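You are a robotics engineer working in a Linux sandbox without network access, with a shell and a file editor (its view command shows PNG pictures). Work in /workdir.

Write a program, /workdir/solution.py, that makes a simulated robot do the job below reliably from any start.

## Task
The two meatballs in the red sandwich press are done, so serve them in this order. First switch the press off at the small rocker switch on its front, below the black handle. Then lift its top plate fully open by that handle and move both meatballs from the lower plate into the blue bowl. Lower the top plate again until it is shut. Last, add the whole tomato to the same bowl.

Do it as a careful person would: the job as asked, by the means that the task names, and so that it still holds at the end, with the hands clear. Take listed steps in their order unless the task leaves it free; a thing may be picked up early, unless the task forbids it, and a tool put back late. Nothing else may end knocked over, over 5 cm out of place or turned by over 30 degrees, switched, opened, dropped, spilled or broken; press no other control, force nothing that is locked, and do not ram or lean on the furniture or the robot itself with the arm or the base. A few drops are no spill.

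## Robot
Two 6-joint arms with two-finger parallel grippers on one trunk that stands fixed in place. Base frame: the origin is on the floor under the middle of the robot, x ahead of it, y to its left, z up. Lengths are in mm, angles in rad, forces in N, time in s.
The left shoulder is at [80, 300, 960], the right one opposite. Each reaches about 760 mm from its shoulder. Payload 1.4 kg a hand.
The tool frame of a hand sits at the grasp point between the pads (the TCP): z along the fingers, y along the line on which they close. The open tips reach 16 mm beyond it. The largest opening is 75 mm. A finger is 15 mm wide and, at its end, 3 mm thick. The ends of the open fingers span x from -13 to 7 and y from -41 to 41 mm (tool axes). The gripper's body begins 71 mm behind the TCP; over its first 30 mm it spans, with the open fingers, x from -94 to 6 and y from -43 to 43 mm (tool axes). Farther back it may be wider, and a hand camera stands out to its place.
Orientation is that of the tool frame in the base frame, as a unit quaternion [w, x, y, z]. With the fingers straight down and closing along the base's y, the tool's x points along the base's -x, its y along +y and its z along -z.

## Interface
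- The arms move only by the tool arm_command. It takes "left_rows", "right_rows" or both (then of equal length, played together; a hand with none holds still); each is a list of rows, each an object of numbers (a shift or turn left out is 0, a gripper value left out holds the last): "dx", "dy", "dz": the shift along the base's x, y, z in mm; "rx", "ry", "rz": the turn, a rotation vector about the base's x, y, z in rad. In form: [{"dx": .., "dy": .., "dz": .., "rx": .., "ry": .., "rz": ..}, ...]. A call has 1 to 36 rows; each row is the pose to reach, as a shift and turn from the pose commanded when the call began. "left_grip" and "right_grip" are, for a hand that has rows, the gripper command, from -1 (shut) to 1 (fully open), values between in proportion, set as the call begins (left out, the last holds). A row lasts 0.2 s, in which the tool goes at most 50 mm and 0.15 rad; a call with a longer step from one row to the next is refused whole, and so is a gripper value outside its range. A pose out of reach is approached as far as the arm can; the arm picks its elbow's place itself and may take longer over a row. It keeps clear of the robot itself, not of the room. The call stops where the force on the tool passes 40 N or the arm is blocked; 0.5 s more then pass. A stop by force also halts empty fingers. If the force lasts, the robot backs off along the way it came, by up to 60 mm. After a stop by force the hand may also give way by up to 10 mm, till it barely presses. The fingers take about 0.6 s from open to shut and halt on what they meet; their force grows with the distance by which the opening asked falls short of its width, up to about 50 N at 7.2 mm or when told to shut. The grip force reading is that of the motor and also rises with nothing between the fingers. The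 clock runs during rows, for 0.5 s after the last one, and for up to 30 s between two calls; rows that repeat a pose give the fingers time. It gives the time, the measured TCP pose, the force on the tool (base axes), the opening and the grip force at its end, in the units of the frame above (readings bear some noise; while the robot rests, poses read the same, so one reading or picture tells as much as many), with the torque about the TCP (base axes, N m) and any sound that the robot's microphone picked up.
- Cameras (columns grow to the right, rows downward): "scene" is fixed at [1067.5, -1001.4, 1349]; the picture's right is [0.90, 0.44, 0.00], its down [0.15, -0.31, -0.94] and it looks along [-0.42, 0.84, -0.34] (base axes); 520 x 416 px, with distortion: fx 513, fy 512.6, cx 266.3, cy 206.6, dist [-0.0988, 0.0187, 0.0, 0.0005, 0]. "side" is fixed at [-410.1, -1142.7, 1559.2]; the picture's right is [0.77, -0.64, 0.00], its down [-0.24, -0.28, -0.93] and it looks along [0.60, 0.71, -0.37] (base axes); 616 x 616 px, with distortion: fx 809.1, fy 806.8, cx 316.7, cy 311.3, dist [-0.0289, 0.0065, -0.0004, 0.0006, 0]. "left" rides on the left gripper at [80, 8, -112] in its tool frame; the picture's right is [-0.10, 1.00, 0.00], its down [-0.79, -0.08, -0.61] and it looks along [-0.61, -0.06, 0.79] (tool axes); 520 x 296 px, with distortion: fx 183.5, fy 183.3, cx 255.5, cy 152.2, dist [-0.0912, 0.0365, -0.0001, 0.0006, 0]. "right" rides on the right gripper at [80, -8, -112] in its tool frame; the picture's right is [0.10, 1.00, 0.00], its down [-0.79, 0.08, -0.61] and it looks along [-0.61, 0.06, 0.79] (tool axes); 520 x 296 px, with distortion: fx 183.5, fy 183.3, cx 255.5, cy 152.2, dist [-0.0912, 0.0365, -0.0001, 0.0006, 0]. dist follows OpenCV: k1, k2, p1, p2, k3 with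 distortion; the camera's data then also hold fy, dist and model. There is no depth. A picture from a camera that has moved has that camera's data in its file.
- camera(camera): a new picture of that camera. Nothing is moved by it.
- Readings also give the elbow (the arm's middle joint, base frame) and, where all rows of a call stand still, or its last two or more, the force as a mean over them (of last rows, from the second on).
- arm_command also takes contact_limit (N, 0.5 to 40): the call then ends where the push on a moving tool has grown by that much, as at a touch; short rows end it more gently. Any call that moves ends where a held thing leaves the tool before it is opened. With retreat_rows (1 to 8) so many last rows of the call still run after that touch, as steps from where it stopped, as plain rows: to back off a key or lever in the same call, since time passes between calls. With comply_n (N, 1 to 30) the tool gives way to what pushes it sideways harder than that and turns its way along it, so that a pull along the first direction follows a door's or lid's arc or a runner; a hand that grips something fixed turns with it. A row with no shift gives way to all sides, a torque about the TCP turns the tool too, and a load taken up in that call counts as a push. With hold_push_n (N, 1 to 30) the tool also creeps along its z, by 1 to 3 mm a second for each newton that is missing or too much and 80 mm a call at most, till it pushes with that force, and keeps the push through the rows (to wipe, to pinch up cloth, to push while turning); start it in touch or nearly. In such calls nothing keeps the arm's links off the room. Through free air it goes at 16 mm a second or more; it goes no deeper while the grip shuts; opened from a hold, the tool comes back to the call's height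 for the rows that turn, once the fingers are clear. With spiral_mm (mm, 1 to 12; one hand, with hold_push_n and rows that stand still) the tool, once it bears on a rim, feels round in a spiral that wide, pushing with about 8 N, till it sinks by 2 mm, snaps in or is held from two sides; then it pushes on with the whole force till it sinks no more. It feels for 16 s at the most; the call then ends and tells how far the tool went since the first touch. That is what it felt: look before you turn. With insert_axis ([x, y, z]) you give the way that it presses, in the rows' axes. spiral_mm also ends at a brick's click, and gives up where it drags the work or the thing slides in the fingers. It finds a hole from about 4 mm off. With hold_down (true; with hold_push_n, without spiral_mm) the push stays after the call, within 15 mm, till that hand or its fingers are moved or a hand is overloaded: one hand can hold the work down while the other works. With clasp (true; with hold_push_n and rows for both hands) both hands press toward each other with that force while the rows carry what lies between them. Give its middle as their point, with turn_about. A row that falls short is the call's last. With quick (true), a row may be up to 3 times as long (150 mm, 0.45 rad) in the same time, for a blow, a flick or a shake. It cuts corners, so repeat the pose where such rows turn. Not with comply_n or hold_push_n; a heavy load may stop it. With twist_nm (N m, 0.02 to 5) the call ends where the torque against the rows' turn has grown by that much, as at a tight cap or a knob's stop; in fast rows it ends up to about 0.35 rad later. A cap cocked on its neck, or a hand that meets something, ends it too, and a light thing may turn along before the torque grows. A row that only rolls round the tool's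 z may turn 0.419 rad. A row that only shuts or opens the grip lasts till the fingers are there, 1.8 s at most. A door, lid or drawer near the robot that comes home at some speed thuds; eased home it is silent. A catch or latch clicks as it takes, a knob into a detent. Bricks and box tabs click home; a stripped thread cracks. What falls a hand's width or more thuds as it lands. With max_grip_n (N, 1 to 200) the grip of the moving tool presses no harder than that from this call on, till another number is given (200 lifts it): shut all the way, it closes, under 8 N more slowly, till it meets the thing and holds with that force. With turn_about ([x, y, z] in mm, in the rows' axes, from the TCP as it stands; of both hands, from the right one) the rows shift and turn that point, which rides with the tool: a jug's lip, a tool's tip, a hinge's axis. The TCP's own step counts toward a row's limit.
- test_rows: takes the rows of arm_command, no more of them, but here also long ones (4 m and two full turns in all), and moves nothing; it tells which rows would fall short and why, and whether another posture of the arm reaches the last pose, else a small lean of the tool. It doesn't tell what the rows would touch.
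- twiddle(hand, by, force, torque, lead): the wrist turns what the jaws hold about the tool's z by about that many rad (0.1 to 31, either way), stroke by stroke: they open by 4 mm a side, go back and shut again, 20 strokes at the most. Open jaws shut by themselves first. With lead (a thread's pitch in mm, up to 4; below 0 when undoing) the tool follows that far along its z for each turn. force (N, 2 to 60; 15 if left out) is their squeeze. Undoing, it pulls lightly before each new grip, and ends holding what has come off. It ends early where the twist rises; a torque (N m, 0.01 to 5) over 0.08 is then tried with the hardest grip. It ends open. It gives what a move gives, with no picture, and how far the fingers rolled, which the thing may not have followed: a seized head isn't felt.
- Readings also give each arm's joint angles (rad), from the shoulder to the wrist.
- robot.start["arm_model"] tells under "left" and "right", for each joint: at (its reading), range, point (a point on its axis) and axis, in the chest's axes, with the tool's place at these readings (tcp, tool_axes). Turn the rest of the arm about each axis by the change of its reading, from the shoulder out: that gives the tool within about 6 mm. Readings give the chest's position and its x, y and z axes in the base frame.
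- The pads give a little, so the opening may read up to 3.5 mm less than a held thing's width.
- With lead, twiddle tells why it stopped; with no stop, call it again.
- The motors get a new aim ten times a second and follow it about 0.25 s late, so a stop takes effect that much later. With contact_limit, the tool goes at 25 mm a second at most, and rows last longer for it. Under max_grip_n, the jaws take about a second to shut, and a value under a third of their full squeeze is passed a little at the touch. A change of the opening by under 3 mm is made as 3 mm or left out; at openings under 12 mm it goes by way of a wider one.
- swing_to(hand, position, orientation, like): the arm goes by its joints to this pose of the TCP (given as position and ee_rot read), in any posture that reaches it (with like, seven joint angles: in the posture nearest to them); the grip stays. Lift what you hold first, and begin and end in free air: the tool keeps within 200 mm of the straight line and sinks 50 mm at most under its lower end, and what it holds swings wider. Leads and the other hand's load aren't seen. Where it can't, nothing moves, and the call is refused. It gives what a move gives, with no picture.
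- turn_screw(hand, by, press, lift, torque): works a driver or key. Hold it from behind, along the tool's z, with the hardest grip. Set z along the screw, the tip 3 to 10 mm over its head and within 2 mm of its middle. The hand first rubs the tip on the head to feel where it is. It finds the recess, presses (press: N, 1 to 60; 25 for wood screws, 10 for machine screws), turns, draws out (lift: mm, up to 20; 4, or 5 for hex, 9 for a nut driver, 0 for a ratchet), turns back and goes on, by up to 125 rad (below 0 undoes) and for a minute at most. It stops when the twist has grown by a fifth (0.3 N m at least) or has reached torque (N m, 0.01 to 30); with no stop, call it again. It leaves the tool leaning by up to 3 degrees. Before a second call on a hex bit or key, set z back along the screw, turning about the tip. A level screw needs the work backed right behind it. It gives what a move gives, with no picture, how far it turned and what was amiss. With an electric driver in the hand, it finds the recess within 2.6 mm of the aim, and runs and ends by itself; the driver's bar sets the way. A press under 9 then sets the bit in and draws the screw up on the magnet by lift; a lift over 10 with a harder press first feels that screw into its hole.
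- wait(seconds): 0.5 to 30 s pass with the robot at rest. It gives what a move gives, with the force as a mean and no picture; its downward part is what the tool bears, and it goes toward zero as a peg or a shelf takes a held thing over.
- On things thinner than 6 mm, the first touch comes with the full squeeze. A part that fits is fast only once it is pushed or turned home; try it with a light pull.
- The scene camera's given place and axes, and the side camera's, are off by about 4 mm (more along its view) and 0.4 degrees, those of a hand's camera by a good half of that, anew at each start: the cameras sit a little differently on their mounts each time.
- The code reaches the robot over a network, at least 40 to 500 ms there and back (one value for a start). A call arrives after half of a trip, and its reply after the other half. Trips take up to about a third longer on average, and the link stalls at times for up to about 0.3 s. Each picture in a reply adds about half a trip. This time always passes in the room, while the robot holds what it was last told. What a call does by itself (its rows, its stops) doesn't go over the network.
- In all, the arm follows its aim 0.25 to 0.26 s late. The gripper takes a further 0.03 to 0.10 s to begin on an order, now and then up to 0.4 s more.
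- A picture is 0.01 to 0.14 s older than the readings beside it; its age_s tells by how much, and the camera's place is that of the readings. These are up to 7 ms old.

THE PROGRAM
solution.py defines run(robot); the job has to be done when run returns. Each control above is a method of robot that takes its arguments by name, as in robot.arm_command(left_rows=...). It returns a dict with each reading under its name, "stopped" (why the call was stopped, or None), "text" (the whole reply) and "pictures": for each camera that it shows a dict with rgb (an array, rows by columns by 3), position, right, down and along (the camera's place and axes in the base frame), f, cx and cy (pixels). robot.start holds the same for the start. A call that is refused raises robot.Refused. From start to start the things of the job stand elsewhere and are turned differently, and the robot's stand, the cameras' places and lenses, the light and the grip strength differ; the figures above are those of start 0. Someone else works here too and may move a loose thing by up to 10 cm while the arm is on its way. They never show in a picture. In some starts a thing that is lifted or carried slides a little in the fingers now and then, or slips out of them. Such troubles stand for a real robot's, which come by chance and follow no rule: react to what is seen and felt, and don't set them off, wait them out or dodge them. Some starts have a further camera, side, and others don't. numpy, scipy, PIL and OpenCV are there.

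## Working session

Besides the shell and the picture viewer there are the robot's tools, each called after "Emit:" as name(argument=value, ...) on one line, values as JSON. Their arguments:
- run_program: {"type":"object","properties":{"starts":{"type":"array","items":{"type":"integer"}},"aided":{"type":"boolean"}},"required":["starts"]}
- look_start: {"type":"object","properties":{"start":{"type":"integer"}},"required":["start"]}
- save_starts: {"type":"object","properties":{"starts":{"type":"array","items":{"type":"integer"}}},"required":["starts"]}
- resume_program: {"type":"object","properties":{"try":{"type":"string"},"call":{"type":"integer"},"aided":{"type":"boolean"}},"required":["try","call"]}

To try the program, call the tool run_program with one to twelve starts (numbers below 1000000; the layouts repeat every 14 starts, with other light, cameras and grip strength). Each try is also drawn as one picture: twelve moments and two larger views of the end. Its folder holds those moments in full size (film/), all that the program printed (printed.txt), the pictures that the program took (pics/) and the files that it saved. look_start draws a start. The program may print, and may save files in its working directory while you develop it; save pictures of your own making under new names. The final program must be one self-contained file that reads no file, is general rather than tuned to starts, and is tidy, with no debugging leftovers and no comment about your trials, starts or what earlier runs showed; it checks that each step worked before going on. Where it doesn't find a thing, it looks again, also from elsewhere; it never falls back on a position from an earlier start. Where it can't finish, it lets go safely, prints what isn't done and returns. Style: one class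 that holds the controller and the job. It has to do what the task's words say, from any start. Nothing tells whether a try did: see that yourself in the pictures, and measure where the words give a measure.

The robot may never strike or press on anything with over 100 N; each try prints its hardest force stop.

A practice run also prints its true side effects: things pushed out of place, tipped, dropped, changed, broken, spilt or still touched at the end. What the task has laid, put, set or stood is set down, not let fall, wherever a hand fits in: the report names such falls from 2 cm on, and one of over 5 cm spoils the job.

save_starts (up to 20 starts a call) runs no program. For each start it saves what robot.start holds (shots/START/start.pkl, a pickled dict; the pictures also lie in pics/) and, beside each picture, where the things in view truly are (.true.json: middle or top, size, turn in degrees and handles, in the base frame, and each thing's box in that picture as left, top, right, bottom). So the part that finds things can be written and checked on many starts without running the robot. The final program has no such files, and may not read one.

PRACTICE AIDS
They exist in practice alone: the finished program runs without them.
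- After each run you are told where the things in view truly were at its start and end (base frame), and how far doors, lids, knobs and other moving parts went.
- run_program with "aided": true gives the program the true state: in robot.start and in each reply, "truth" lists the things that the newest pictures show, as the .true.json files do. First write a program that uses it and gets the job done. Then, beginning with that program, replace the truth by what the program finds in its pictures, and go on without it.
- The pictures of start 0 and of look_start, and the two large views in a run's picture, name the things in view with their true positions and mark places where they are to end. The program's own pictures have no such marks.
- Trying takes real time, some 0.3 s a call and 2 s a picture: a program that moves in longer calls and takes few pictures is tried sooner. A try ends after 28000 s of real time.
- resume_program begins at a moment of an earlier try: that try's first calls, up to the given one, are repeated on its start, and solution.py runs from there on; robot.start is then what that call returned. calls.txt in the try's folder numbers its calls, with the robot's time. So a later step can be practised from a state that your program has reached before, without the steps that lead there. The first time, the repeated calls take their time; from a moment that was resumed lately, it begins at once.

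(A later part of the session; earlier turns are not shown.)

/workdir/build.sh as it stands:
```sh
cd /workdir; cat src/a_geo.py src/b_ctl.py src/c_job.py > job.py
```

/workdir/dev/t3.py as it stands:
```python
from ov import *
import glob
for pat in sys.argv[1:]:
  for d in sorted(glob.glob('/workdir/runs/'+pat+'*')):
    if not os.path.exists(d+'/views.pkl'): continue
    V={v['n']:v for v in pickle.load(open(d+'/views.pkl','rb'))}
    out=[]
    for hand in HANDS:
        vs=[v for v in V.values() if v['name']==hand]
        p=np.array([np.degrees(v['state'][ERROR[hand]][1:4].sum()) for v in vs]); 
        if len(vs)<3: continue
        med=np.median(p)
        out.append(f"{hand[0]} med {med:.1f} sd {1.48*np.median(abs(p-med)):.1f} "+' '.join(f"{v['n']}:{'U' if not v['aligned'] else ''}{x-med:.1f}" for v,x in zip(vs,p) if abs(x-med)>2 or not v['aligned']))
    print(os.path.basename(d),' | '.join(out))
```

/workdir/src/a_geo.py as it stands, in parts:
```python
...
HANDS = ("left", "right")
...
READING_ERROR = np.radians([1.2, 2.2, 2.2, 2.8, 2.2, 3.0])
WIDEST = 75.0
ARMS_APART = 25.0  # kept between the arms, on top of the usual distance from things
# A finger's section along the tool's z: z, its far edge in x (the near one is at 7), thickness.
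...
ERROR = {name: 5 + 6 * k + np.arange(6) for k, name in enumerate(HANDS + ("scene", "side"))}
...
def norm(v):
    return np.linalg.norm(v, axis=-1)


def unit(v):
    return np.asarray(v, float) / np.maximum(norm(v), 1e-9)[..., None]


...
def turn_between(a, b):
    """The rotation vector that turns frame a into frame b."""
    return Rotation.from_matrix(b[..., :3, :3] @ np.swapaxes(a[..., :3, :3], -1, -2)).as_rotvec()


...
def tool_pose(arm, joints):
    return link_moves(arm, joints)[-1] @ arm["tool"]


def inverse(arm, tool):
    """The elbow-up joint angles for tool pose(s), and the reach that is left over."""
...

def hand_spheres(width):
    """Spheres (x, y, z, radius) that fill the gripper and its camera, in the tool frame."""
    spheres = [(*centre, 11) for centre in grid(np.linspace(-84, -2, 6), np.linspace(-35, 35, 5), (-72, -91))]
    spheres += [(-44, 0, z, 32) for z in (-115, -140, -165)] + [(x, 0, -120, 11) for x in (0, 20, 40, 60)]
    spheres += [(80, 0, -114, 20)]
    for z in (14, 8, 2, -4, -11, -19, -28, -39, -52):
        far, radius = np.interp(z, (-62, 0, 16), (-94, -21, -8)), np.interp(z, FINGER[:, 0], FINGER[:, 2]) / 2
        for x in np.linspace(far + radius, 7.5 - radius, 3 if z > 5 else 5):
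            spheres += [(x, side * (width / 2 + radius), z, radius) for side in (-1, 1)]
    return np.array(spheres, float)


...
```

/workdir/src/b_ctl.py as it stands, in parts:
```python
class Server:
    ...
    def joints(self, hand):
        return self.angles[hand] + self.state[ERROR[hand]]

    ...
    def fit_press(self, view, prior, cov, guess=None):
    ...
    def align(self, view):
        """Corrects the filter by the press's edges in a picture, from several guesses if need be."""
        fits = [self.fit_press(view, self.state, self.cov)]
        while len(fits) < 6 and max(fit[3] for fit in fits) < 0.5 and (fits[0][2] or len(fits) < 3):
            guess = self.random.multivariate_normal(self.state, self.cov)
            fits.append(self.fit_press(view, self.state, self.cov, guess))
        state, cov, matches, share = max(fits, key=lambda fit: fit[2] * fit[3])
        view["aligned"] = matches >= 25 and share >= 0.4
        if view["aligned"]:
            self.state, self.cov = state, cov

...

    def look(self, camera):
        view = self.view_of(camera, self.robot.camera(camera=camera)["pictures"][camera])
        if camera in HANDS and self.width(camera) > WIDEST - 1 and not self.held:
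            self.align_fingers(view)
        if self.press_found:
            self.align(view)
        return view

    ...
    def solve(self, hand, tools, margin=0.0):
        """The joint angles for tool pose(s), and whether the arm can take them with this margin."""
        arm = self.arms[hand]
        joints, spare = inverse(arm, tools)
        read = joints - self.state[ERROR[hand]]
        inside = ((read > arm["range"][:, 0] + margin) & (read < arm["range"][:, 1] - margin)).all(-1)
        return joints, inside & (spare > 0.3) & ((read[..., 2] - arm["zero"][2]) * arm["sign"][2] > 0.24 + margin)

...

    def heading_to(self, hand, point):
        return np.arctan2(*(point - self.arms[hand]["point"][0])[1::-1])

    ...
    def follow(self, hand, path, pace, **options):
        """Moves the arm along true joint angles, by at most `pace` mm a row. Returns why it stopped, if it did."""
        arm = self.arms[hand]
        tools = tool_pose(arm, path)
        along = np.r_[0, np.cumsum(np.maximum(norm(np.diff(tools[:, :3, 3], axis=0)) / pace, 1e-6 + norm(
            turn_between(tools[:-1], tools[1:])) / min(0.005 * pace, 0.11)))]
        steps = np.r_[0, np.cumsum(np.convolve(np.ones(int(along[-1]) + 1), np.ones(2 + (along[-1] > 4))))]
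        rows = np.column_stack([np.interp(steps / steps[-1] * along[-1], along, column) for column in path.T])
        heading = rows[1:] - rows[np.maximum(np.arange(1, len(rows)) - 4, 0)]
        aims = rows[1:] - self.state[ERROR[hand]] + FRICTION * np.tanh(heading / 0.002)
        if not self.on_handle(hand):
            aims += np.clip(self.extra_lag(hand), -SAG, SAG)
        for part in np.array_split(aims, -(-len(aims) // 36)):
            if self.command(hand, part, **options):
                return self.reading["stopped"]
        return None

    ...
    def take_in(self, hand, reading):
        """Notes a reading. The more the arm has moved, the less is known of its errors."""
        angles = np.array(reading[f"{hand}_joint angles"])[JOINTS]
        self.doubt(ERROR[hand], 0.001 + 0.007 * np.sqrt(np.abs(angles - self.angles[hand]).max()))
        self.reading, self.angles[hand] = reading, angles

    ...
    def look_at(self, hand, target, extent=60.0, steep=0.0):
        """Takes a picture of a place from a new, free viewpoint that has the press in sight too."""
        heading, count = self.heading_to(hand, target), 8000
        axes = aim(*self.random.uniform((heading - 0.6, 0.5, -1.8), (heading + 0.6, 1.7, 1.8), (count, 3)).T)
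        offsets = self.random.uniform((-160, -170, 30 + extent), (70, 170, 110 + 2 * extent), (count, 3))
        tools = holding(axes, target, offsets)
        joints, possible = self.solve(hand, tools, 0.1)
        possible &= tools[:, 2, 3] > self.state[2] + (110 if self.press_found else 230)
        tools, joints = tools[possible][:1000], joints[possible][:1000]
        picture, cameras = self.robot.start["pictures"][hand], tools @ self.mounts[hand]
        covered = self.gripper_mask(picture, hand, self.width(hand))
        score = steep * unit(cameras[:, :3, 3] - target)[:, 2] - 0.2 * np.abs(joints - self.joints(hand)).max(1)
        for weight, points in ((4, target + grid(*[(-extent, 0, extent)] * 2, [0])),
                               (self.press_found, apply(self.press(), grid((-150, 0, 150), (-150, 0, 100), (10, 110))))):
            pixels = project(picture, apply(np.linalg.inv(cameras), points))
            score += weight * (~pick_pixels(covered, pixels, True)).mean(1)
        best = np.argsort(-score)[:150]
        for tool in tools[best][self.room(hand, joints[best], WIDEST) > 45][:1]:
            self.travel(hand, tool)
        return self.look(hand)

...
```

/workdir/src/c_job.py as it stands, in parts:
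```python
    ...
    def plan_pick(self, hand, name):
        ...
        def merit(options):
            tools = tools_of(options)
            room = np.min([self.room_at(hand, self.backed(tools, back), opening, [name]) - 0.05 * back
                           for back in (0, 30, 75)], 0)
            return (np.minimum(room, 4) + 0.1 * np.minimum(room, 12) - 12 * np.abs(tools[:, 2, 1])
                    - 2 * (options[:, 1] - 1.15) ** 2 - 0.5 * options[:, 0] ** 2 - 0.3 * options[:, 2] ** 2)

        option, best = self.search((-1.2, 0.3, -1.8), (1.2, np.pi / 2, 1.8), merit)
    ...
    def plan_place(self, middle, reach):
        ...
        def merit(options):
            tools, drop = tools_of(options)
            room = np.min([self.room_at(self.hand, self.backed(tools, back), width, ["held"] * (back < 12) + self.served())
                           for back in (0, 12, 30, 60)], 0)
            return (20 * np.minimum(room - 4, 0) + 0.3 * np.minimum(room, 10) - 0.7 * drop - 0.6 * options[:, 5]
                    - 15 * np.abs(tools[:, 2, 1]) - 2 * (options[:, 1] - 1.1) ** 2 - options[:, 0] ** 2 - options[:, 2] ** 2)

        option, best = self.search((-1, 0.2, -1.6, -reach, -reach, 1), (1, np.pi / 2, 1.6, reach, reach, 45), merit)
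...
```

```bash
cd /workdir; cp -r src src_v4; python - <<'E'
import re
def sub(f,a,b):
    s=open(f).read(); assert s.count(a)==1,(a,s.count(a)); open(f,'w').write(s.replace(a,b))
A,B,C='src/a_geo.py','src/b_ctl.py','src/c_job.py'
sub(A,'''WIDEST = 75.0
''','''STRETCHED = 0.6  # with less bend in the elbow than this, the forearm follows its motor late
WIDEST = 75.0
''')
sub(A,'''def hand_spheres(width):''','''def elbow_bend(arm, joints):
    return (joints[..., 2] - arm["zero"][2]) * arm["sign"][2]


def hand_spheres(width):''')
sub(B,'''        """Corrects the filter by the press's edges in a picture, from several guesses if need be."""
        fits = [self.fit_press(view, self.state, self.cov)]
        while len(fits) < 6 and max(fit[3] for fit in fits) < 0.5 and (fits[0][2] or len(fits) < 3):
            guess = self.random.multivariate_normal(self.state, self.cov)
            fits.append(self.fit_press(view, self.state, self.cov, guess))
        state, cov, matches, share = max(fits, key=lambda fit: fit[2] * fit[3])
        view["aligned"]''','''        """Corrects the filter by the press's edges in a picture, from ever wider guesses if need be."""
        state, cov, matches, share = self.fit_press(view, self.state, self.cov)
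        wide, error = self.cov.copy(), ERROR[view["name"]]
        for _ in range(0 if share >= 0.5 else 8 if matches else 3):
            wide[error, error] += 0.012 ** 2 * (view["name"] in HANDS)
            fit = self.fit_press(view, self.state, wide, self.random.multivariate_normal(self.state, wide))
            if fit[2] >= max(40, matches) and fit[3] >= 0.6:
                state, cov, matches, share = fit
                break
        view["aligned"]''')
sub(B,'''    def look(self, camera):
''','''    def look(self, camera):
        if camera in HANDS and elbow_bend(self.arms[camera], self.angles[camera]) < STRETCHED:
            self.take_in(camera, self.robot.wait(seconds=1))
''')
sub(B,'''((read[..., 2] - arm["zero"][2]) * arm["sign"][2] > 0.24 + margin)''','''(elbow_bend(arm, read) > 0.24 + margin)''')
sub(B,'''    def heading_to(self, hand, point):''','''    def stretch(self, hand, tools):
        """By how much the elbow is straighter than is good at these tool poses."""
        arm = self.arms[hand]
        return np.maximum(STRETCHED - elbow_bend(arm, inverse(arm, tools)[0] - self.state[ERROR[hand]]), 0)

    def heading_to(self, hand, point):''')
sub(B,'''        tools = tool_pose(arm, path)
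        along = np.r_[0, np.cumsum(np.maximum(norm(np.diff(tools[:, :3, 3], axis=0)) / pace, 1e-6 + norm(
            turn_between(tools[:-1], tools[1:])) / min(0.005 * pace, 0.11)))]
''','''        tools, bend = tool_pose(arm, path), elbow_bend(arm, path - self.state[ERROR[hand]])
        needs = [norm(np.diff(tools[:, :3, 3], axis=0)) / pace + 1e-6,
                 norm(turn_between(tools[:-1], tools[1:])) / min(0.005 * pace, 0.11),
                 np.abs(np.diff(bend)) / np.interp(bend[1:], (STRETCHED, 2 * STRETCHED), (0.028, 0.25))]
        along = np.r_[0, np.cumsum(np.max(needs, 0))]
''')
sub(B,'''        score = steep * unit(cameras[:, :3, 3] - target)[:, 2] - 0.2 * np.abs(joints - self.joints(hand)).max(1)
''','''        score = steep * unit(cameras[:, :3, 3] - target)[:, 2] - 0.2 * np.abs(joints - self.joints(hand)).max(1)
        score -= 2 * self.stretch(hand, tools)
''')
sub(C,'''            return (np.minimum(room, 4) + 0.1 * np.minimum(room, 12) - 12 * np.abs(tools[:, 2, 1])
                    - 2 * (options[:, 1] - 1.15) ** 2 - 0.5 * options[:, 0] ** 2 - 0.3 * options[:, 2] ** 2)
''','''            return (np.minimum(room, 4) + 0.1 * np.minimum(room, 12) - 12 * np.abs(tools[:, 2, 1])
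                    - 8 * self.stretch(hand, tools) ** 2 - (options - (0, 1.15, 0)) ** 2 @ (0.5, 2, 0.3))
''')
sub(C,'''                    - 15 * np.abs(tools[:, 2, 1]) - 2 * (options[:, 1] - 1.1) ** 2 - options[:, 0] ** 2 - options[:, 2] ** 2)
''','''                    - 15 * np.abs(tools[:, 2, 1]) - 60 * self.stretch(self.hand, tools) ** 2
                    - (options[:, :3] - (0, 1.1, 0)) ** 2 @ (1, 2, 1))
''')
E
sh build.sh; cp dev/stub.py solution.py; cat dev/hts.py; ls dev
```

```text
from ov import *
import glob,re
# hts.py run: planned, estimated and true height of the held thing at each look of a placing
for pat in sys.argv[1:]:
  for d in sorted(glob.glob('/workdir/runs/'+pat+'*'),key=lambda x:(x.split('_start')[0],int(x.split('_start')[1].split('_')[0]))):
    L,V=load(d); lines=open(d+'/debug.txt').read().split('\n'); print('==',os.path.basename(d)); out=''
    for l in lines:
        if l.startswith('PLAN place z'):
            if out: print(out)
            m=re.search(r'z \[(.*?)\].*at \[(.*?)\]',l); at=np.array(m.group(2).split(),float); z=np.array(m.group(1).split(),float)
            out=f'  plan h {28+at[2]:.0f} xy {at[:2].round()} p{np.degrees(np.arcsin(-z[2]/100)):.0f}:'
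        m=re.match(r'\[(\d+)\] look right',l)
        if m and out:
            v=V[int(m.group(1))]
            if v['held']:
                j,_=restore(L,v); e=apply(j.tool('right'),j.hold)-j.things['bowl']+28*UP
                tr=L[v['n']][2]['truth']; b=[np.array(t['centre']) for t in tr if 'bowl' in t['name']]; c=[np.array(t['centre']) for t in tr if t['name']==kind_of(v['held'])]
                if b and c:
                    c=min(c,key=lambda x:norm(x-j.tool('right')[:3,3]))-b[0]+28*UP
                    out+=f' {e[2]:.0f}/{c[2]:.0f}'; last=f' dxy {(e-c)[:2].round()}'
            elif out: print(out+last); out=''
__pycache__
aims.py
ball1.py
balls.py
bl.py
bowl.py
cal.pkl
cal.py
col.py
crop.py
cst.py
dbg.sh
err.py
fing.py
fp.py
geo.py
held.py
hts.py
jj.py
jump.py
jump2.py
kin.py
lag.py
lay.py
lidplan.py
near.py
off1.py
ov.py
ovb.py
plc.py
rel.py
rim.py
rimv.py
rock.py
stiff.py
stiff2.py
stub.py
summ.py
sw.sh
t1.py
t2.py
t3.py
t4.py
t5.py
t6.py
trk.py
unal.py
vis.py
wrap.py
```

Emit:
run_program(starts=[21,35,28,23,31,40,36,41,42,30,33,34], aided=true)

```text
start 21: the program ran to its end; ended at 328 s after 194 calls; force stops 0; side effects: none; picture: runs/024_start21/film.png
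truly, at the start (base frame, mm): sandwich press switch middle [580.0, -48.0, 767.0], turned to 7.0 degrees (shut -7.0, open 7.0); sandwich press plate middle [614.0, 110.0, 852.0], turned to 7.9 degrees (shut 0.0, open 100.0); meatball middle [582.0, 28.0, 815.0], turned 28.0 degrees; blue rice bowl middle [735.0, -181.0, 768.0], turned -106.0 degrees; meatball middle [523.0, 156.0, 815.0], turned 37.0 degrees; tomato middle [547.0, -218.0, 766.0], turned -4.0 degrees; sandwich press middle [629.0, 121.0, 774.0], turned -55.0 degrees; sandwich press cord middle [757.0, 281.0, 775.0]
truly, at the end (base frame, mm): sandwich press switch middle [581.0, -48.0, 768.0], turned to -7.0 degrees (shut -7.0, open 7.0); sandwich press plate middle [610.0, 107.0, 833.0], turned to -0.0 degrees (shut 0.0, open 100.0); blue rice bowl middle [735.0, -182.0, 768.0], turned -109.0 degrees; meatball middle [744.0, -172.0, 759.0], turned 44.0 degrees; tomato middle [750.0, -176.0, 801.0], turned 6.0 degrees
truly, parts that move: sandwich press switch turns from -7 (shut) to 7 (open) degrees: 7 at the start, -7 to 7 on the way, -7 at the end; sandwich press plate turns from 0 (shut) to 100 (open) degrees: 7.9 at the start, -0 to 100 on the way, -0 at the end
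    spot tomato right @press [314.3 -73.5  61.1] err [ 1.6 -2.3  0.1] r+0.2 35 0.97
[194] t=328.0 right n=20 p=[ 363.5 -413.3 1002.1] F=[ 3.  -0.7 -0.1] w=72.7 f=0.0 
The meatballs and the tomato are in the bowl; the press is off and shut.
 calls 195

start 35: the program ran to its end; ended at 312 s after 191 calls; force stops 0; side effects: none; picture: runs/024_start35/film.png
truly, at the start (base frame, mm): sandwich press switch middle [580.0, -48.0, 767.0], turned to 7.0 degrees (shut -7.0, open 7.0); sandwich press plate middle [614.0, 110.0, 852.0], turned to 7.9 degrees (shut 0.0, open 100.0); meatball middle [582.0, 28.0, 815.0], turned 28.0 degrees; blue rice bowl middle [735.0, -181.0, 768.0], turned -106.0 degrees; meatball middle [523.0, 156.0, 815.0], turned 37.0 degrees; tomato middle [547.0, -218.0, 766.0], turned -4.0 degrees; sandwich press middle [629.0, 121.0, 774.0], turned -55.0 degrees; sandwich press cord middle [757.0, 281.0, 775.0]
truly, at the end (base frame, mm): sandwich press switch middle [581.0, -48.0, 768.0], turned to -7.0 degrees (shut -7.0, open 7.0); sandwich press plate middle [611.0, 107.0, 833.0], turned to -0.0 degrees (shut 0.0, open 100.0); meatball middle [720.0, -188.0, 760.0], turned -137.0 degrees; blue rice bowl middle [735.0, -181.0, 768.0], turned -105.0 degrees; meatball middle [751.0, -178.0, 762.0], turned -4.0 degrees; tomato middle [750.0, -176.0, 805.0], turned -4.0 degrees
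truly, parts that move: sandwich press switch turns from -7 (shut) to 7 (open) degrees: 7 at the start, -7 to 7 on the way, -7 at the end; sandwich press plate turns from 0 (shut) to 100 (open) degrees: 7.9 at the start, -0 to 100 on the way, -0 at the end
    confirm tomato right @press [314.3 -76.1  66.5] err [ 1.6 -4.9  1.5] r+0.4 30 0.91
[191] t=312.0 right n=24 p=[ 361.9 -408.8  997.4] F=[ 2.7 -1.4  1.1] w=70.6 f=0.0 
The meatballs and the tomato are in the bowl; the press is off and shut.
 calls 192

start 28: the program ran to its end; ended at 316 s after 202 calls; force stops 0; side effects: meatball was let fall 3 cm into its place; picture: runs/024_start28/film.png
truly, at the start (base frame, mm): sandwich press switch middle [580.0, 2.0, 767.0], turned to 7.0 degrees (shut -7.0, open 7.0); sandwich press plate middle [614.0, 160.0, 851.0], turned to 7.4 degrees (shut 0.0, open 100.0); meatball middle [617.0, 51.0, 815.0], turned 79.0 degrees; blue rice bowl middle [768.0, -121.0, 768.0], turned 94.0 degrees; meatball middle [562.0, 111.0, 815.0], turned -88.0 degrees; tomato middle [504.0, -86.0, 766.0], turned 19.0 degrees; sandwich press middle [629.0, 171.0, 774.0], turned -55.0 degrees; sandwich press cord middle [757.0, 331.0, 775.0]
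truly, at the end (base frame, mm): sandwich press switch middle [580.0, 2.0, 768.0], turned to -7.0 degrees (shut -7.0, open 7.0); sandwich press plate middle [610.0, 157.0, 833.0], turned to -0.0 degrees (shut 0.0, open 100.0); meatball middle [784.0, -110.0, 762.0], turned 51.0 degrees; blue rice bowl middle [767.0, -121.0, 768.0], turned 94.0 degrees; meatball middle [769.0, -140.0, 760.0], turned -139.0 degrees; tomato middle [754.0, -110.0, 793.0], turned 20.0 degrees; sandwich press middle [629.0, 171.0, 774.0], turned -55.0 degrees
truly, parts that move: sandwich press switch turns from -7 (shut) to 7 (open) degrees: 7 at the start, -7 to 7 on the way, -7 at the end; sandwich press plate turns from 0 (shut) to 100 (open) degrees: 7.4 at the start, -0 to 100 on the way, -0 at the end
    spot tomato right @press [305.4 -60.8  58.2] err [ 3.5 -2.   5.2] r+0.1 28 0.90
[202] t=316.2 right n=25 p=[ 359.1 -412.9 1000.3] F=[-1.6  0.3 -0.7] w=71.0 f=0.1 
The meatballs and the tomato are in the bowl; the press is off and shut.
 calls 203

start 23: the program ran to its end; ended at 356 s after 203 calls; force stops 0; side effects: meatball was let fall 3 cm into its place; meatball was let fall 3 cm into its place; picture: runs/024_start23/film.png
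truly, at the start (base frame, mm): sandwich press switch middle [580.0, -48.0, 767.0], turned to 7.0 degrees (shut -7.0, open 7.0); sandwich press plate middle [614.0, 110.0, 853.0], turned to 8.5 degrees (shut 0.0, open 100.0); meatball middle [582.0, 94.0, 815.0], turned -128.0 degrees; blue rice bowl middle [752.0, -162.0, 768.0], turned 81.0 degrees; meatball middle [497.0, 152.0, 815.0], turned -90.0 degrees; tomato middle [581.0, -199.0, 766.0], turned 29.0 degrees; sandwich press middle [629.0, 121.0, 774.0], turned -55.0 degrees; sandwich press cord middle [757.0, 281.0, 775.0]
truly, at the end (base frame, mm): sandwich press switch middle [581.0, -48.0, 768.0], turned to -7.0 degrees (shut -7.0, open 7.0); sandwich press plate middle [611.0, 107.0, 833.0], turned to -0.0 degrees (shut 0.0, open 100.0); blue rice bowl middle [752.0, -162.0, 768.0], turned 80.0 degrees; meatball middle [733.0, -160.0, 761.0], turned -91.0 degrees; tomato middle [758.0, -177.0, 800.0], turned 10.0 degrees
truly, parts that move: sandwich press switch turns from -7 (shut) to 7 (open) degrees: 7 at the start, -7 to 7 on the way, -7 at the end; sandwich press plate turns from 0 (shut) to 100 (open) degrees: 8.5 at the start, -0 to 100 on the way, -0 at the end
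    confirm tomato right @press [321.2 -87.7  78.1] err [  3.1 -22.4  18.1] r-1.0 24 1.00
[203] t=355.6 right n=16 p=[ 348.2 -418.6  995. ] F=[ 4.  -0.9  2. ] w=71.0 f=0.1 
The meatballs and the tomato are in the bowl; the press is off and shut.
 calls 204

start 31: the program ran to its end; ended at 291 s after 183 calls; force stops 0; side effects: none; picture: runs/024_start31/film.png
truly, at the start (base frame, mm): sandwich press switch middle [530.0, 2.0, 767.0], turned to 7.0 degrees (shut -7.0, open 7.0); sandwich press plate middle [564.0, 160.0, 853.0], turned to 8.2 degrees (shut 0.0, open 100.0); meatball middle [553.0, 104.0, 815.0], turned -58.0 degrees; blue rice bowl middle [617.0, -130.0, 768.0], turned -160.0 degrees; meatball middle [465.0, 205.0, 815.0], turned 52.0 degrees; tomato middle [367.0, -199.0, 766.0], turned 144.0 degrees; sandwich press middle [579.0, 171.0, 774.0], turned -55.0 degrees; sandwich press cord middle [707.0, 331.0, 775.0]; sandwich press plug middle [800.0, 350.0, 754.0], turned -90.0 degrees
truly, at the end (base frame, mm): sandwich press switch middle [530.0, 2.0, 768.0], turned to -7.0 degrees (shut -7.0, open 7.0); sandwich press plate middle [561.0, 157.0, 833.0], turned to -0.0 degrees (shut 0.0, open 100.0); meatball middle [635.0, -135.0, 761.0], turned -70.0 degrees; blue rice bowl middle [617.0, -130.0, 768.0], turned -160.0 degrees; meatball middle [600.0, -138.0, 761.0], turned 15.0 degrees; tomato middle [618.0, -114.0, 795.0], turned 168.0 degrees; sandwich press middle [580.0, 171.0, 774.0], turned -55.0 degrees; sandwich press cord middle [707.0, 331.0, 775.0]
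truly, parts that move: sandwich press switch turns from -7 (shut) to 7 (open) degrees: 7 at the start, -7 to 7 on the way, -7 at the end; sandwich press plate turns from 0 (shut) to 100 (open) degrees: 8.2 at the start, -0 to 100 on the way, -0 at the end
    spot tomato right @press [ 257.1 -134.7   58.8] err [ 1.8 -2.3  3.8] r+0.1 24 0.83
[183] t=291.4 right n=14 p=[ 360.4 -414.5 1000. ] F=[ 4.6 -2.3  2.4] w=70.2 f=0.0 
The meatballs and the tomato are in the bowl; the press is off and shut.
 calls 184

start 40: the program ran to its end; ended at 326 s after 204 calls; force stops 0; side effects: meatball was let fall 3 cm into its place; meatball was let fall 3 cm into its place; picture: runs/024_start40/film.png
truly, at the start (base frame, mm): sandwich press switch middle [580.0, 2.0, 767.0], turned to 7.0 degrees (shut -7.0, open 7.0); sandwich press plate middle [614.0, 160.0, 853.0], turned to 8.3 degrees (shut 0.0, open 100.0); meatball middle [611.0, 79.0, 815.0], turned -119.0 degrees; blue rice bowl middle [766.0, -128.0, 768.0], turned 16.0 degrees; meatball middle [563.0, 164.0, 815.0], turned 39.0 degrees; tomato middle [524.0, -116.0, 766.0], turned -89.0 degrees; sandwich press middle [629.0, 171.0, 774.0], turned -55.0 degrees; sandwich press cord middle [757.0, 331.0, 775.0]
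truly, at the end (base frame, mm): sandwich press switch middle [580.0, 2.0, 768.0], turned to -7.0 degrees (shut -7.0, open 7.0); sandwich press plate middle [611.0, 157.0, 833.0], turned to -0.0 degrees (shut 0.0, open 100.0); meatball middle [750.0, -120.0, 761.0], turned -140.0 degrees; blue rice bowl middle [766.0, -129.0, 768.0], turned 15.0 degrees; meatball middle [779.0, -142.0, 761.0], turned -24.0 degrees; tomato middle [782.0, -124.0, 799.0], turned -101.0 degrees; sandwich press middle [629.0, 171.0, 774.0], turned -55.0 degrees
truly, parts that move: sandwich press switch turns from -7 (shut) to 7 (open) degrees: 7 at the start, -7 to 7 on the way, -7 at the end; sandwich press plate turns from 0 (shut) to 100 (open) degrees: 8.3 at the start, -0 to 100 on the way, -0 at the end
    spot tomato right @press [332.3 -49.5  62.1] err [ 2.8 -5.6  3.1] r+0.2 27 0.90
[204] t=325.5 right n=25 p=[ 360.1 -420.  1002.9] F=[ 1.6  0.4 -1.1] w=70.4 f=0.1 
The meatballs and the tomato are in the bowl; the press is off and shut.
 calls 205

start 36: the program ran to its end; ended at 378 s after 182 calls; force stops 0; side effects: none; picture: runs/024_start36/film.png
truly, at the start (base frame, mm): sandwich press switch middle [580.0, 2.0, 767.0], turned to 7.0 degrees (shut -7.0, open 7.0); sandwich press plate middle [614.0, 160.0, 852.0], turned to 8.0 degrees (shut 0.0, open 100.0); meatball middle [619.0, 38.0, 815.0], turned -40.0 degrees; blue rice bowl middle [753.0, -168.0, 768.0], turned 130.0 degrees; meatball middle [537.0, 191.0, 815.0], turned -160.0 degrees; tomato middle [552.0, -96.0, 766.0], turned 95.0 degrees; sandwich press middle [629.0, 171.0, 774.0], turned -55.0 degrees; sandwich press cord middle [757.0, 331.0, 775.0]
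truly, at the end (base frame, mm): sandwich press switch middle [580.0, 2.0, 768.0], turned to -7.0 degrees (shut -7.0, open 7.0); sandwich press plate middle [611.0, 157.0, 833.0], turned to -0.0 degrees (shut 0.0, open 100.0); blue rice bowl middle [753.0, -169.0, 768.0], turned 128.0 degrees; meatball middle [734.0, -170.0, 760.0], turned 159.0 degrees; tomato middle [760.0, -183.0, 800.0], turned 80.0 degrees; sandwich press middle [629.0, 171.0, 774.0], turned -55.0 degrees
truly, parts that move: sandwich press switch turns from -7 (shut) to 7 (open) degrees: 7 at the start, -7 to 7 on the way, -7 at the end; sandwich press plate turns from 0 (shut) to 100 (open) degrees: 8 at the start, -0 to 100 on the way, -0 at the end
    spot tomato right @press [365.8 -95.5  59.9] err [ 0.7  0.3 -0.1] r+0.6 37 1.00
[182] t=377.7 right n=24 p=[ 354.7 -413.4 1001.6] F=[ 6.1 -0.8  3. ] w=70.9 f=0.1 
The meatballs and the tomato are in the bowl; the press is off and shut.
 calls 183

start 41: the program ran to its end; ended at 362 s after 217 calls; force stops 0; side effects: meatball was let fall 3 cm into its place; meatball was let fall 3 cm into its place; picture: runs/024_start41/film.png
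truly, at the start (base frame, mm): sandwich press switch middle [580.0, -48.0, 767.0], turned to 7.0 degrees (shut -7.0, open 7.0); sandwich press plate middle [614.0, 110.0, 853.0], turned to 8.2 degrees (shut 0.0, open 100.0); meatball middle [593.0, 10.0, 815.0], turned 132.0 degrees; blue rice bowl middle [775.0, -200.0, 768.0], turned 178.0 degrees; meatball middle [563.0, 109.0, 815.0], turned 43.0 degrees; tomato middle [504.0, -192.0, 766.0], turned 62.0 degrees; sandwich press middle [629.0, 121.0, 774.0], turned -55.0 degrees; sandwich press cord middle [757.0, 281.0, 775.0]
truly, at the end (base frame, mm): sandwich press switch middle [580.0, -48.0, 768.0], turned to -7.0 degrees (shut -7.0, open 7.0); sandwich press plate middle [611.0, 107.0, 833.0], turned to -0.0 degrees (shut 0.0, open 100.0); meatball middle [773.0, -219.0, 760.0], turned 73.0 degrees; blue rice bowl middle [775.0, -200.0, 768.0], turned 177.0 degrees; meatball middle [789.0, -188.0, 761.0], turned 49.0 degrees; tomato middle [757.0, -193.0, 799.0], turned 85.0 degrees
truly, parts that move: sandwich press switch turns from -7 (shut) to 7 (open) degrees: 7 at the start, -7 to 7 on the way, -7 at the end; sandwich press plate turns from 0 (shut) to 100 (open) degrees: 8.2 at the start, -0 to 100 on the way, -0 at the end
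    spot tomato right @press [330.1 -69.6  55.1] err [-0.6  5.7 -3.9] r-0.3 23 0.68
[217] t=362.0 right n=17 p=[ 356.1 -418.1 1003.1] F=[ 3.  -1.2  1.8] w=70.5 f=0.1 
The meatballs and the tomato are in the bowl; the press is off and shut.
 calls 218

start 42: the program ran to its end; ended at 322 s after 204 calls; force stops 0; side effects: meatball was let fall 3 cm into its place; picture: runs/024_start42/film.png
truly, at the start (base frame, mm): sandwich press switch middle [580.0, 2.0, 767.0], turned to 7.0 degrees (shut -7.0, open 7.0); sandwich press plate middle [614.0, 160.0, 851.0], turned to 7.4 degrees (shut 0.0, open 100.0); meatball middle [617.0, 51.0, 815.0], turned 79.0 degrees; blue rice bowl middle [768.0, -121.0, 768.0], turned 94.0 degrees; meatball middle [562.0, 111.0, 815.0], turned -88.0 degrees; tomato middle [504.0, -86.0, 766.0], turned 19.0 degrees; sandwich press middle [629.0, 171.0, 774.0], turned -55.0 degrees; sandwich press cord middle [757.0, 331.0, 775.0]
truly, at the end (base frame, mm): sandwich press switch middle [581.0, 2.0, 768.0], turned to -7.0 degrees (shut -7.0, open 7.0); sandwich press plate middle [611.0, 157.0, 833.0], turned to -0.0 degrees (shut 0.0, open 100.0); meatball middle [787.0, -122.0, 761.0], turned 51.0 degrees; blue rice bowl middle [768.0, -122.0, 768.0], turned 92.0 degrees; meatball middle [755.0, -107.0, 761.0], turned -105.0 degrees; tomato middle [765.0, -137.0, 795.0], turned -20.0 degrees; sandwich press middle [629.0, 171.0, 774.0], turned -55.0 degrees
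truly, parts that move: sandwich press switch turns from -7 (shut) to 7 (open) degrees: 7 at the start, -7 to 7 on the way, -7 at the end; sandwich press plate turns from 0 (shut) to 100 (open) degrees: 7.4 at the start, -0 to 100 on the way, -0 at the end
    spot tomato right @press [331.2 -70.4  68.5] err [ 0.9 -5.2 13.5] r-0.4 28 0.93
[204] t=321.9 right n=29 p=[ 362.2 -416.2  994.1] F=[ 1.4 -0.3  1.3] w=71.0 f=0.1 
The meatballs and the tomato are in the bowl; the press is off and shut.
 calls 205

start 30: the program ran to its end; ended at 333 s after 209 calls; force stops 0; side effects: none; picture: runs/024_start30/film.png
truly, at the start (base frame, mm): sandwich press switch middle [480.0, 2.0, 767.0], turned to 7.0 degrees (shut -7.0, open 7.0); sandwich press plate middle [514.0, 159.0, 850.0], turned to 7.0 degrees (shut 0.0, open 100.0); meatball middle [520.0, 29.0, 815.0], turned -64.0 degrees; blue rice bowl middle [693.0, -144.0, 768.0], turned 107.0 degrees; meatball middle [465.0, 103.0, 815.0], turned 24.0 degrees; tomato middle [404.0, -74.0, 766.0], turned -90.0 degrees; sandwich press middle [529.0, 171.0, 774.0], turned -55.0 degrees; sandwich press cord middle [657.0, 331.0, 775.0]
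truly, at the end (base frame, mm): sandwich press switch middle [480.0, 2.0, 768.0], turned to -7.0 degrees (shut -7.0, open 7.0); sandwich press plate middle [511.0, 157.0, 833.0], turned to -0.0 degrees (shut 0.0, open 100.0); meatball middle [716.0, -142.0, 761.0], turned -96.0 degrees; blue rice bowl middle [699.0, -145.0, 768.0], turned 104.0 degrees; meatball middle [682.0, -149.0, 760.0], turned -26.0 degrees; tomato middle [698.0, -144.0, 802.0], turned -120.0 degrees; sandwich press middle [529.0, 171.0, 774.0], turned -55.0 degrees; sandwich press cord middle [657.0, 331.0, 775.0]
truly, parts that move: sandwich press switch turns from -7 (shut) to 7 (open) degrees: 7 at the start, -7 to 7 on the way, -7 at the end; sandwich press plate turns from 0 (shut) to 100 (open) degrees: 7 at the start, -0 to 100 on the way, -0 at the end
    confirm tomato right @press [356.6 -42.   62.3] err [1.6 0.3 0.3] r+0.6 37 0.97
[209] t=332.6 right n=19 p=[ 344.6 -404.6  995.7] F=[ 4.9 -1.6  3.3] w=70.8 f=0.1 
The meatballs and the tomato are in the bowl; the press is off and shut.
 calls 210

start 33: the program ran to its end; ended at 369 s after 200 calls; force stops 0; side effects: meatball was let fall 2 cm into its place; picture: runs/024_start33/film.png
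truly, at the start (base frame, mm): sandwich press switch middle [530.0, 2.0, 767.0], turned to 7.0 degrees (shut -7.0, open 7.0); sandwich press plate middle [564.0, 160.0, 853.0], turned to 8.2 degrees (shut 0.0, open 100.0); meatball middle [571.0, 51.0, 815.0], turned 142.0 degrees; blue rice bowl middle [597.0, -164.0, 768.0], turned 101.0 degrees; meatball middle [514.0, 158.0, 815.0], turned 55.0 degrees; tomato middle [424.0, -104.0, 766.0], turned -14.0 degrees; sandwich press middle [579.0, 171.0, 774.0], turned -55.0 degrees; sandwich press cord middle [707.0, 331.0, 775.0]; sandwich press plug middle [800.0, 350.0, 754.0], turned -90.0 degrees
truly, at the end (base frame, mm): sandwich press switch middle [530.0, 2.0, 768.0], turned to -7.0 degrees (shut -7.0, open 7.0); sandwich press plate middle [561.0, 157.0, 833.0], turned to -0.0 degrees (shut 0.0, open 100.0); meatball middle [579.0, -168.0, 762.0], turned 124.0 degrees; blue rice bowl middle [597.0, -164.0, 768.0], turned 101.0 degrees; meatball middle [615.0, -165.0, 761.0], turned 16.0 degrees; tomato middle [599.0, -147.0, 799.0], turned -18.0 degrees; sandwich press middle [580.0, 171.0, 774.0], turned -55.0 degrees; sandwich press cord middle [707.0, 331.0, 775.0]
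truly, parts that move: sandwich press switch turns from -7 (shut) to 7 (open) degrees: 7 at the start, -7 to 7 on the way, -7 at the end; sandwich press plate turns from 0 (shut) to 100 (open) degrees: 8.2 at the start, -0 to 100 on the way, -0 at the end
    spot tomato right @press [ 272.9 -166.8   61.5] err [1.6 0.  2.5] r+0.3 26 1.00
[200] t=368.6 right n=23 p=[ 352.3 -416.8  999.1] F=[ 3.9 -1.3  2.1] w=71.0 f=0.0 
The meatballs and the tomato are in the bowl; the press is off and shut.
 calls 201

start 34: the program ran to its end; ended at 357 s after 213 calls; force stops 0; side effects: none; picture: runs/024_start34/film.png
truly, at the start (base frame, mm): sandwich press switch middle [530.0, -48.0, 767.0], turned to 7.0 degrees (shut -7.0, open 7.0); sandwich press plate middle [564.0, 110.0, 852.0], turned to 7.8 degrees (shut 0.0, open 100.0); meatball middle [560.0, 13.0, 815.0], turned -151.0 degrees; blue rice bowl middle [641.0, -169.0, 768.0], turned 133.0 degrees; tomato middle [497.0, -248.0, 766.0], turned 7.0 degrees; sandwich press middle [579.0, 121.0, 774.0], turned -55.0 degrees; sandwich press cord middle [707.0, 281.0, 775.0]; sandwich press plug middle [800.0, 300.0, 754.0], turned -90.0 degrees
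truly, at the end (base frame, mm): sandwich press switch middle [530.0, -48.0, 768.0], turned to -7.0 degrees (shut -7.0, open 7.0); sandwich press plate middle [561.0, 107.0, 833.0], turned to -0.0 degrees (shut 0.0, open 100.0); meatball middle [658.0, -167.0, 761.0], turned -163.0 degrees; blue rice bowl middle [641.0, -169.0, 768.0], turned 133.0 degrees; meatball middle [627.0, -156.0, 760.0], turned 50.0 degrees; tomato middle [635.0, -182.0, 795.0], turned 11.0 degrees; sandwich press middle [579.0, 121.0, 774.0], turned -55.0 degrees; sandwich press cord middle [707.0, 281.0, 775.0]
truly, parts that move: sandwich press switch turns from -7 (shut) to 7 (open) degrees: 7 at the start, -7 to 7 on the way, -7 at the end; sandwich press plate turns from 0 (shut) to 100 (open) degrees: 7.8 at the start, -0 to 100 on the way, -0 at the end
    confirm tomato right @press [ 278.9 -128.6   60.6] err [-1.4 -0.7  5.6] r-0.1 25 0.86
[213] t=357.4 right n=19 p=[ 347.  -405.6  992.1] F=[ 4.3 -1.1  1.5] w=73.7 f=0.0 
The meatballs and the tomato are in the bowl; the press is off and shut.
 calls 214
```

```bash
cd /workdir/dev; python summ.py 024 | grep -v 'release.*true \[ *-\?[0-9]\{3\}' | cut -c1-150; python t3.py 024; python hts.py 024
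```

```text
== 024_start21 calls 195 side The meatballs and the tomato are in the bowl; the press is off and shut.
   [91] release meatball 2 rel bowl [23.  0.] h 33 pitch 36 hold [-3. -0.  6.] true [-5. -2.  7.]
   [114] release meatball 2 rel bowl [-231.  319.] h 133 pitch 9 hold [-7. -0.  4.] true [ -46. -279. -260.]
   [127] release meatball 2 rel bowl [28.  1.] h 42 pitch 37 hold [-3.  0.  7.] true [-9.  2. 10.]
   [186] release tomato rel bowl [3. 0.] h 67 pitch 41 hold [-4. -0.  4.] true [-5. -1.  0.]
   plans 3 3 switch 1 unaligned 0 bowl [ 735. -181.  768.]
== 024_start23 calls 204 side The meatballs and the tomato are in the bowl; the press is off and shut.
   [88] tomato moved [5. 1. 0.] tilt 11
   [91] tomato moved [-6. -2.  0.] tilt 0
   [94] release meatball 2 rel bowl [5. 4.] h 52 pitch 30 hold [-2.  0.  3.] true [-3. -1.  2.]
   [95] tomato moved [-4. -4.  0.] tilt 0
   [120] release meatball 2 rel bowl [-275.  294.] h 130 pitch 4 hold [-6.  0. 10.] true [ -56. -263. -309.]
   [136] release meatball 2 rel bowl [3. 0.] h 55 pitch 29 hold [-5.  0. 10.] true [-6. -1.  8.]
   [147] press moved [2. 1. 4.] tilt 4
   [149] press moved [-1. -1. -3.] tilt 1
   [194] release tomato rel bowl [ 8. -5.] h 67 pitch 29 hold [-2. -0.  6.] true [-2. -1.  2.]
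   [195] tomato moved [-1. -4. -2.] tilt 45
   plans 3 3 switch 1 unaligned 0 bowl [ 752. -162.  768.]
== 024_start28 calls 203 side The meatballs and the tomato are in the bowl; the press is off and shut.
   [100] release meatball 2 rel bowl [-1. -1.] h 43 pitch 29 hold [-1. -0.  8.] true [-0. -1.  5.]
   [137] release meatball 2 rel bowl [-5. -4.] h 55 pitch 29 hold [-4.  0.  6.] true [-5. -0.  4.]
   [196] release tomato rel bowl [-5. -4.] h 64 pitch 29 hold [-4.  0.  2.] true [-6. -2. -0.]
   [197] tomato moved [-6.  8. -8.] tilt 51
   plans 3 3 switch 1 unaligned 0 bowl [ 768. -121.  768.]
== 024_start30 calls 210 side The meatballs and the tomato are in the bowl; the press is off and shut.
   [109] release meatball 2 rel bowl [12.  1.] h 28 pitch 45 hold [-1.  0.  5.] true [-1.  0.  3.]
   [142] bowl moved [ 3. -1.  0.] tilt 0
   [145] bowl moved [3. 1. 0.] tilt 0
   [146] release meatball 2 rel bowl [-6. -1.] h 47 pitch 49 hold [-1. -0.  6.] true [-6.  1.  5.]
   [203] release tomato rel bowl [-2. -1.] h 64 pitch 45 hold [-4. -0.  4.] true [-5.  1.  1.]
   plans 3 3 switch 2 unaligned 0 bowl [ 699. -144.  768.]
== 024_start31 calls 184 side The meatballs and the tomato are in the bowl; the press is off and shut.
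   [83] release meatball 2 rel bowl [6. 1.] h 26 pitch 51 hold [1. 0. 6.] true [1. 2. 4.]
   [105] release meatball 2 rel bowl [-167.  314.] h 136 pitch 20 hold [ 3. -0. 12.] true [ -11. -315. -213.]
   [120] release meatball 2 rel bowl [-14.  -1.] h 26 pitch 69 hold [ 3.  0. 12.] true [-2.  0. 13.]
   [177] release tomato rel bowl [2. 3.] h 65 pitch 63 hold [-4.  0.  4.] true [-3. -2. -1.]
   [178] tomato moved [-1. 10. -8.] tilt 41
   plans 3 3 switch 1 unaligned 1 bowl [ 617. -130.  768.]
== 024_start33 calls 201 side The meatballs and the tomato are in the bowl; the press is off and shut.
   [102] release meatball 2 rel bowl [2. 1.] h 24 pitch 67 hold [-0.  0.  6.] true [ 3. -2.  7.]
   [123] release meatball 2 rel bowl [-104.  305.] h 131 pitch 21 hold [-1. -0.  6.] true [ -75. -321. -189.]
   [135] release meatball 2 rel bowl [28.  8.] h 43 pitch 50 hold [-0. -0.  5.] true [-3. -0.  7.]
   [194] release tomato rel bowl [1. 5.] h 66 pitch 62 hold [-2.  0.  4.] true [-2. -0.  2.]
   [195] tomato moved [-1.  8. -3.] tilt 25
   plans 3 3 switch 1 unaligned 0 bowl [ 597. -164.  768.]
== 024_start34 calls 214 side The meatballs and the tomato are in the bowl; the press is off and shut.
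   [89] release meatball 2 rel bowl [-4. -1.] h 32 pitch 58 hold [-3.  0.  4.] true [ 5. -0.  0.]
   [113] release meatball 2 rel bowl [-188.  306.] h 136 pitch 15 hold [-3. -0.  7.] true [ -15. -295. -234.]
   [129] release meatball 2 rel bowl [-18.  -1.] h 39 pitch 65 hold [ 0. -0.  9.] true [-4. -1. 12.]
   [186] release tomato rel bowl [3. 3.] h 64 pitch 58 hold [-4. -0. -1.] true [-5. -0.  0.]
   [187] tomato moved [-3. -9. -6.] tilt 37
   plans 3 3 switch 1 unaligned 0 bowl [ 641. -169.  768.]
== 024_start35 calls 192 side The meatballs and the tomato are in the bowl; the press is off and shut.
   [87] release meatball 2 rel bowl [24.  2.] h 39 pitch 35 hold [-1.  0.  5.] true [-6. -0.  3.]
   [110] release meatball 2 rel bowl [-231.  319.] h 141 pitch 8 hold [-1. -0.  3.] true [ -44. -269. -268.]
   [122] release meatball 2 rel bowl [22.  2.] h 39 pitch 34 hold [-1.  0.  3.] true [-9. -1.  7.]
   [184] release tomato rel bowl [7. 2.] h 68 pitch 38 hold [-8. -0.  3.] true [-9. -1. -2.]
   plans 3 3 switch 1 unaligned 0 bowl [ 735. -181.  768.]
== 024_start36 calls 183 side The meatballs and the tomato are in the bowl; the press is off and shut.
   [84] release meatball 2 rel bowl [12.  1.] h 45 pitch 32 hold [-1.  0.  2.] true [-6.  1.  5.]
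   [104] release meatball 2 rel bowl [-242.  332.] h 126 pitch 4 hold [-2.  0.  9.] true [ -48. -264. -295.]
   [117] release meatball 2 rel bowl [-7. -4.] h 45 pitch 35 hold [-2.  0. 10.] true [2. 2. 4.]
   [176] release tomato rel bowl [ 7. -3.] h 67 pitch 31 hold [-4.  0.  3.] true [-5.  1.  1.]
   [177] tomato moved [ 1. -9. -3.] tilt 32
   plans 3 3 switch 1 unaligned 0 bowl [ 753. -168.  768.]
== 024_start40 calls 205 side The meatballs and the tomato are in the bowl; the press is off and shut.
   [103] release meatball 2 rel bowl [-3. -1.] h 55 pitch 29 hold [-4.  0.  1.] true [-6.  1.  1.]
   [125] release meatball 2 rel bowl [-228.  269.] h 127 pitch 4 hold [-3. -0.  7.] true [ -81. -261. -280.]
   [139] release meatball 2 rel bowl [ 3. -2.] h 58 pitch 29 hold [-2.  0.  7.] true [-7.  2.  9.]
   [198] release tomato rel bowl [ 1. -2.] h 68 pitch 24 hold [-4.  0.  0.] true [-7.  0. -1.]
   plans 3 3 switch 1 unaligned 0 bowl [ 766. -128.  768.]
== 024_start41 calls 218 side The meatballs and the tomato are in the bowl; the press is off and shut.
   [84] STOP stopped in row 8 (right hand): the held thing left the tool; the commanded pose is now the measured one
   [120] release meatball 2 rel bowl [-1. -3.] h 50 pitch 29 hold [-5. -0.  6.] true [-4. -2.  5.]
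   [152] release meatball 2 rel bowl [3. 4.] h 50 pitch 26 hold [-2.  0.  8.] true [-3. -1.  9.]
   [211] release tomato rel bowl [ 0. -1.] h 66 pitch 24 hold [-3.  0.  2.] true [-3. -0. -2.]
   [212] tomato moved [-8.  4. -4.] tilt 84
   plans 4 4 switch 1 unaligned 2 bowl [ 775. -200.  768.]
== 024_start42 calls 205 side The meatballs and the tomato are in the bowl; the press is off and shut.
   [101] release meatball 2 rel bowl [ 3. -1.] h 44 pitch 28 hold [ 1. -0.  8.] true [ 4. -2.  6.]
   [138] release meatball 2 rel bowl [-6. -4.] h 54 pitch 30 hold [1. 0. 7.] true [-1. -2.  4.]
   [197] release tomato rel bowl [ 1. -3.] h 66 pitch 24 hold [-0.  0.  2.] true [-2. -2.  1.]
   [198] tomato moved [-5. -9. -6.] tilt 36
   plans 3 3 switch 1 unaligned 0 bowl [ 768. -121.  768.]
024_start21 l med -0.9 sd 0.6  | r med 4.7 sd 0.4 
024_start23 l med -0.9 sd 0.6  | r med 0.7 sd 0.3 
024_start28 l med 1.8 sd 0.2  | r med 4.1 sd 0.2 
024_start30 l med -2.2 sd 0.2  | r med 0.8 sd 0.4 
024_start31 l med 1.0 sd 0.3  | r med 3.9 sd 0.5 
024_start33 l med 3.3 sd 0.3  | r med 1.1 sd 0.5 
024_start34 l med -0.6 sd 0.2  | r med -1.0 sd 0.3 
024_start35 l med -0.4 sd 1.3  | r med 4.9 sd 0.2 
024_start36 l med 1.4 sd 0.3  | r med 2.8 sd 0.2 
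024_start40 l med 1.4 sd 0.2  | r med 3.3 sd 0.2 
024_start41 l med 0.4 sd 0.3  | r med 2.0 sd 0.3 104:U-0.1 106:U-0.1
024_start42 l med 1.7 sd 0.4  | r med 3.9 sd 0.2 
== 024_start21
  plan h 30 xy [22.  4.] p35: 93/90 58/58 41/41 33/33 dxy [-4.  3.]
  plan h 37 xy [17.  2.] p37: 98/98 61/62 48/48 40/42 dxy [-10.   1.]
  plan h 62 xy [-1. -0.] p41: 123/123 89/90 73/75 66/67 dxy [-3.  2.]
== 024_start23
  plan h 49 xy [0. 6.] p30: 107/106 74/73 72/70 53/52 dxy [-5.  4.]
  plan h 52 xy [ 2. -1.] p29: 115/114 79/78 68/68 57/57 55/55 dxy [-2. -0.]
  plan h 63 xy [ 0. -1.] p30: 111/111 87/87 72/72 67/67 dxy [-5.  4.]
== 024_start28
  plan h 46 xy [-3. -1.] p29: 108/103 68/68 59/57 51/49 45/43 dxy [-2. -1.]
  plan h 51 xy [-6. -2.] p29: 112/113 74/75 64/63 55/55 dxy [-4.  1.]
  plan h 61 xy [-8. -1.] p29: 119/119 80/82 70/70 63/64 dxy [-5.  1.]
== 024_start30
  plan h 25 xy [8. 2.] p46: 92/93 52/51 40/37 31/28 dxy [-2.  1.]
  plan h 38 xy [-8. -2.] p49: 96/96 64/64 52/53 45/47 48/47 dxy [-4. -1.]
  plan h 63 xy [-1.  1.] p45: 117/116 85/86 74/75 62/64 dxy [2. 2.]
== 024_start31
  plan h 24 xy [-1. -0.] p51: 101/97 45/44 37/35 29/28 28/26 dxy [-7. -3.]
  plan h 25 xy [-19.  -4.] p70: 96/95 55/53 41/38 29/26 dxy [-6. -3.]
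  plan h 63 xy [3. 4.] p63: 117/118 85/86 70/71 64/65 dxy [ 1. -0.]
== 024_start33
  plan h 23 xy [1. 0.] p67: 94/91 52/49 42/40 31/28 28/24 dxy [ 0. -2.]
  plan h 42 xy [24.  6.] p50: 104/101 72/71 54/54 44/43 dxy [-6. -3.]
  plan h 62 xy [-0.  2.] p63: 122/120 89/89 73/73 67/66 66/66 dxy [ 0. -1.]
== 024_start34
  plan h 24 xy [0. 0.] p59: 92/95 50/52 40/41 34/33 34/32 dxy [8. 2.]
  plan h 39 xy [-24.  -2.] p65: 106/103 64/62 50/48 42/39 dxy [-6. -1.]
  plan h 63 xy [2. 1.] p58: 120/120 92/92 79/78 65/64 dxy [-2. -1.]
== 024_start35
  plan h 30 xy [22.  2.] p35: 98/95 60/62 46/47 35/36 37/39 dxy [-4.  0.]
  plan h 37 xy [18.  2.] p34: 101/100 64/65 50/52 37/20 dxy [23.  7.]
  plan h 63 xy [1. 0.] p39: 121/122 85/87 75/77 67/68 69/68 dxy [-0.  1.]
== 024_start36
  plan h 42 xy [4. 1.] p32: 100/100 64/66 54/55 43/45 dxy [-12.  -1.]
  plan h 46 xy [-6. -1.] p35: 109/103 69/68 55/52 48/45 dxy [-0.  1.]
  plan h 63 xy [3. 0.] p30: 117/116 78/79 69/67 66/67 dxy [-5.  2.]
== 024_start40
  plan h 52 xy [-8. -0.] p29: 116/116 76/77 66/64 59/58 56/55 dxy [-5. -1.]
  plan h 52 xy [-7. -2.] p29: 115/114 75/76 64/65 55/58 dxy [-11.  -1.]
  plan h 63 xy [1. 0.] p24: 112/112 83/86 71/73 66/68 dxy [0. 0.]
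== 024_start41
  plan h 49 xy [-6. -2.] p29: dxy [0. 0.]
  plan h 51 xy [-2. -1.] p28: 110/112 73/75 60/58 51/50 dxy [-4.  1.]
  plan h 48 xy [2. 7.] p25: 103/103 69/72 58/59 49/50 dxy [-5.  0.]
  plan h 63 xy [-2. -0.] p24: 108/107 82/83 67/68 65/66 dxy [1. 2.]
== 024_start42
  plan h 42 xy [4. 1.] p28: 101/98 68/68 57/53 47/44 dxy [-2.  1.]
  plan h 48 xy [-9. -2.] p30: 112/110 77/78 62/60 54/54 dxy [-5. -0.]
  plan h 63 xy [-0. -0.] p24: 114/114 86/87 71/71 65/66 dxy [-0.  2.]
```

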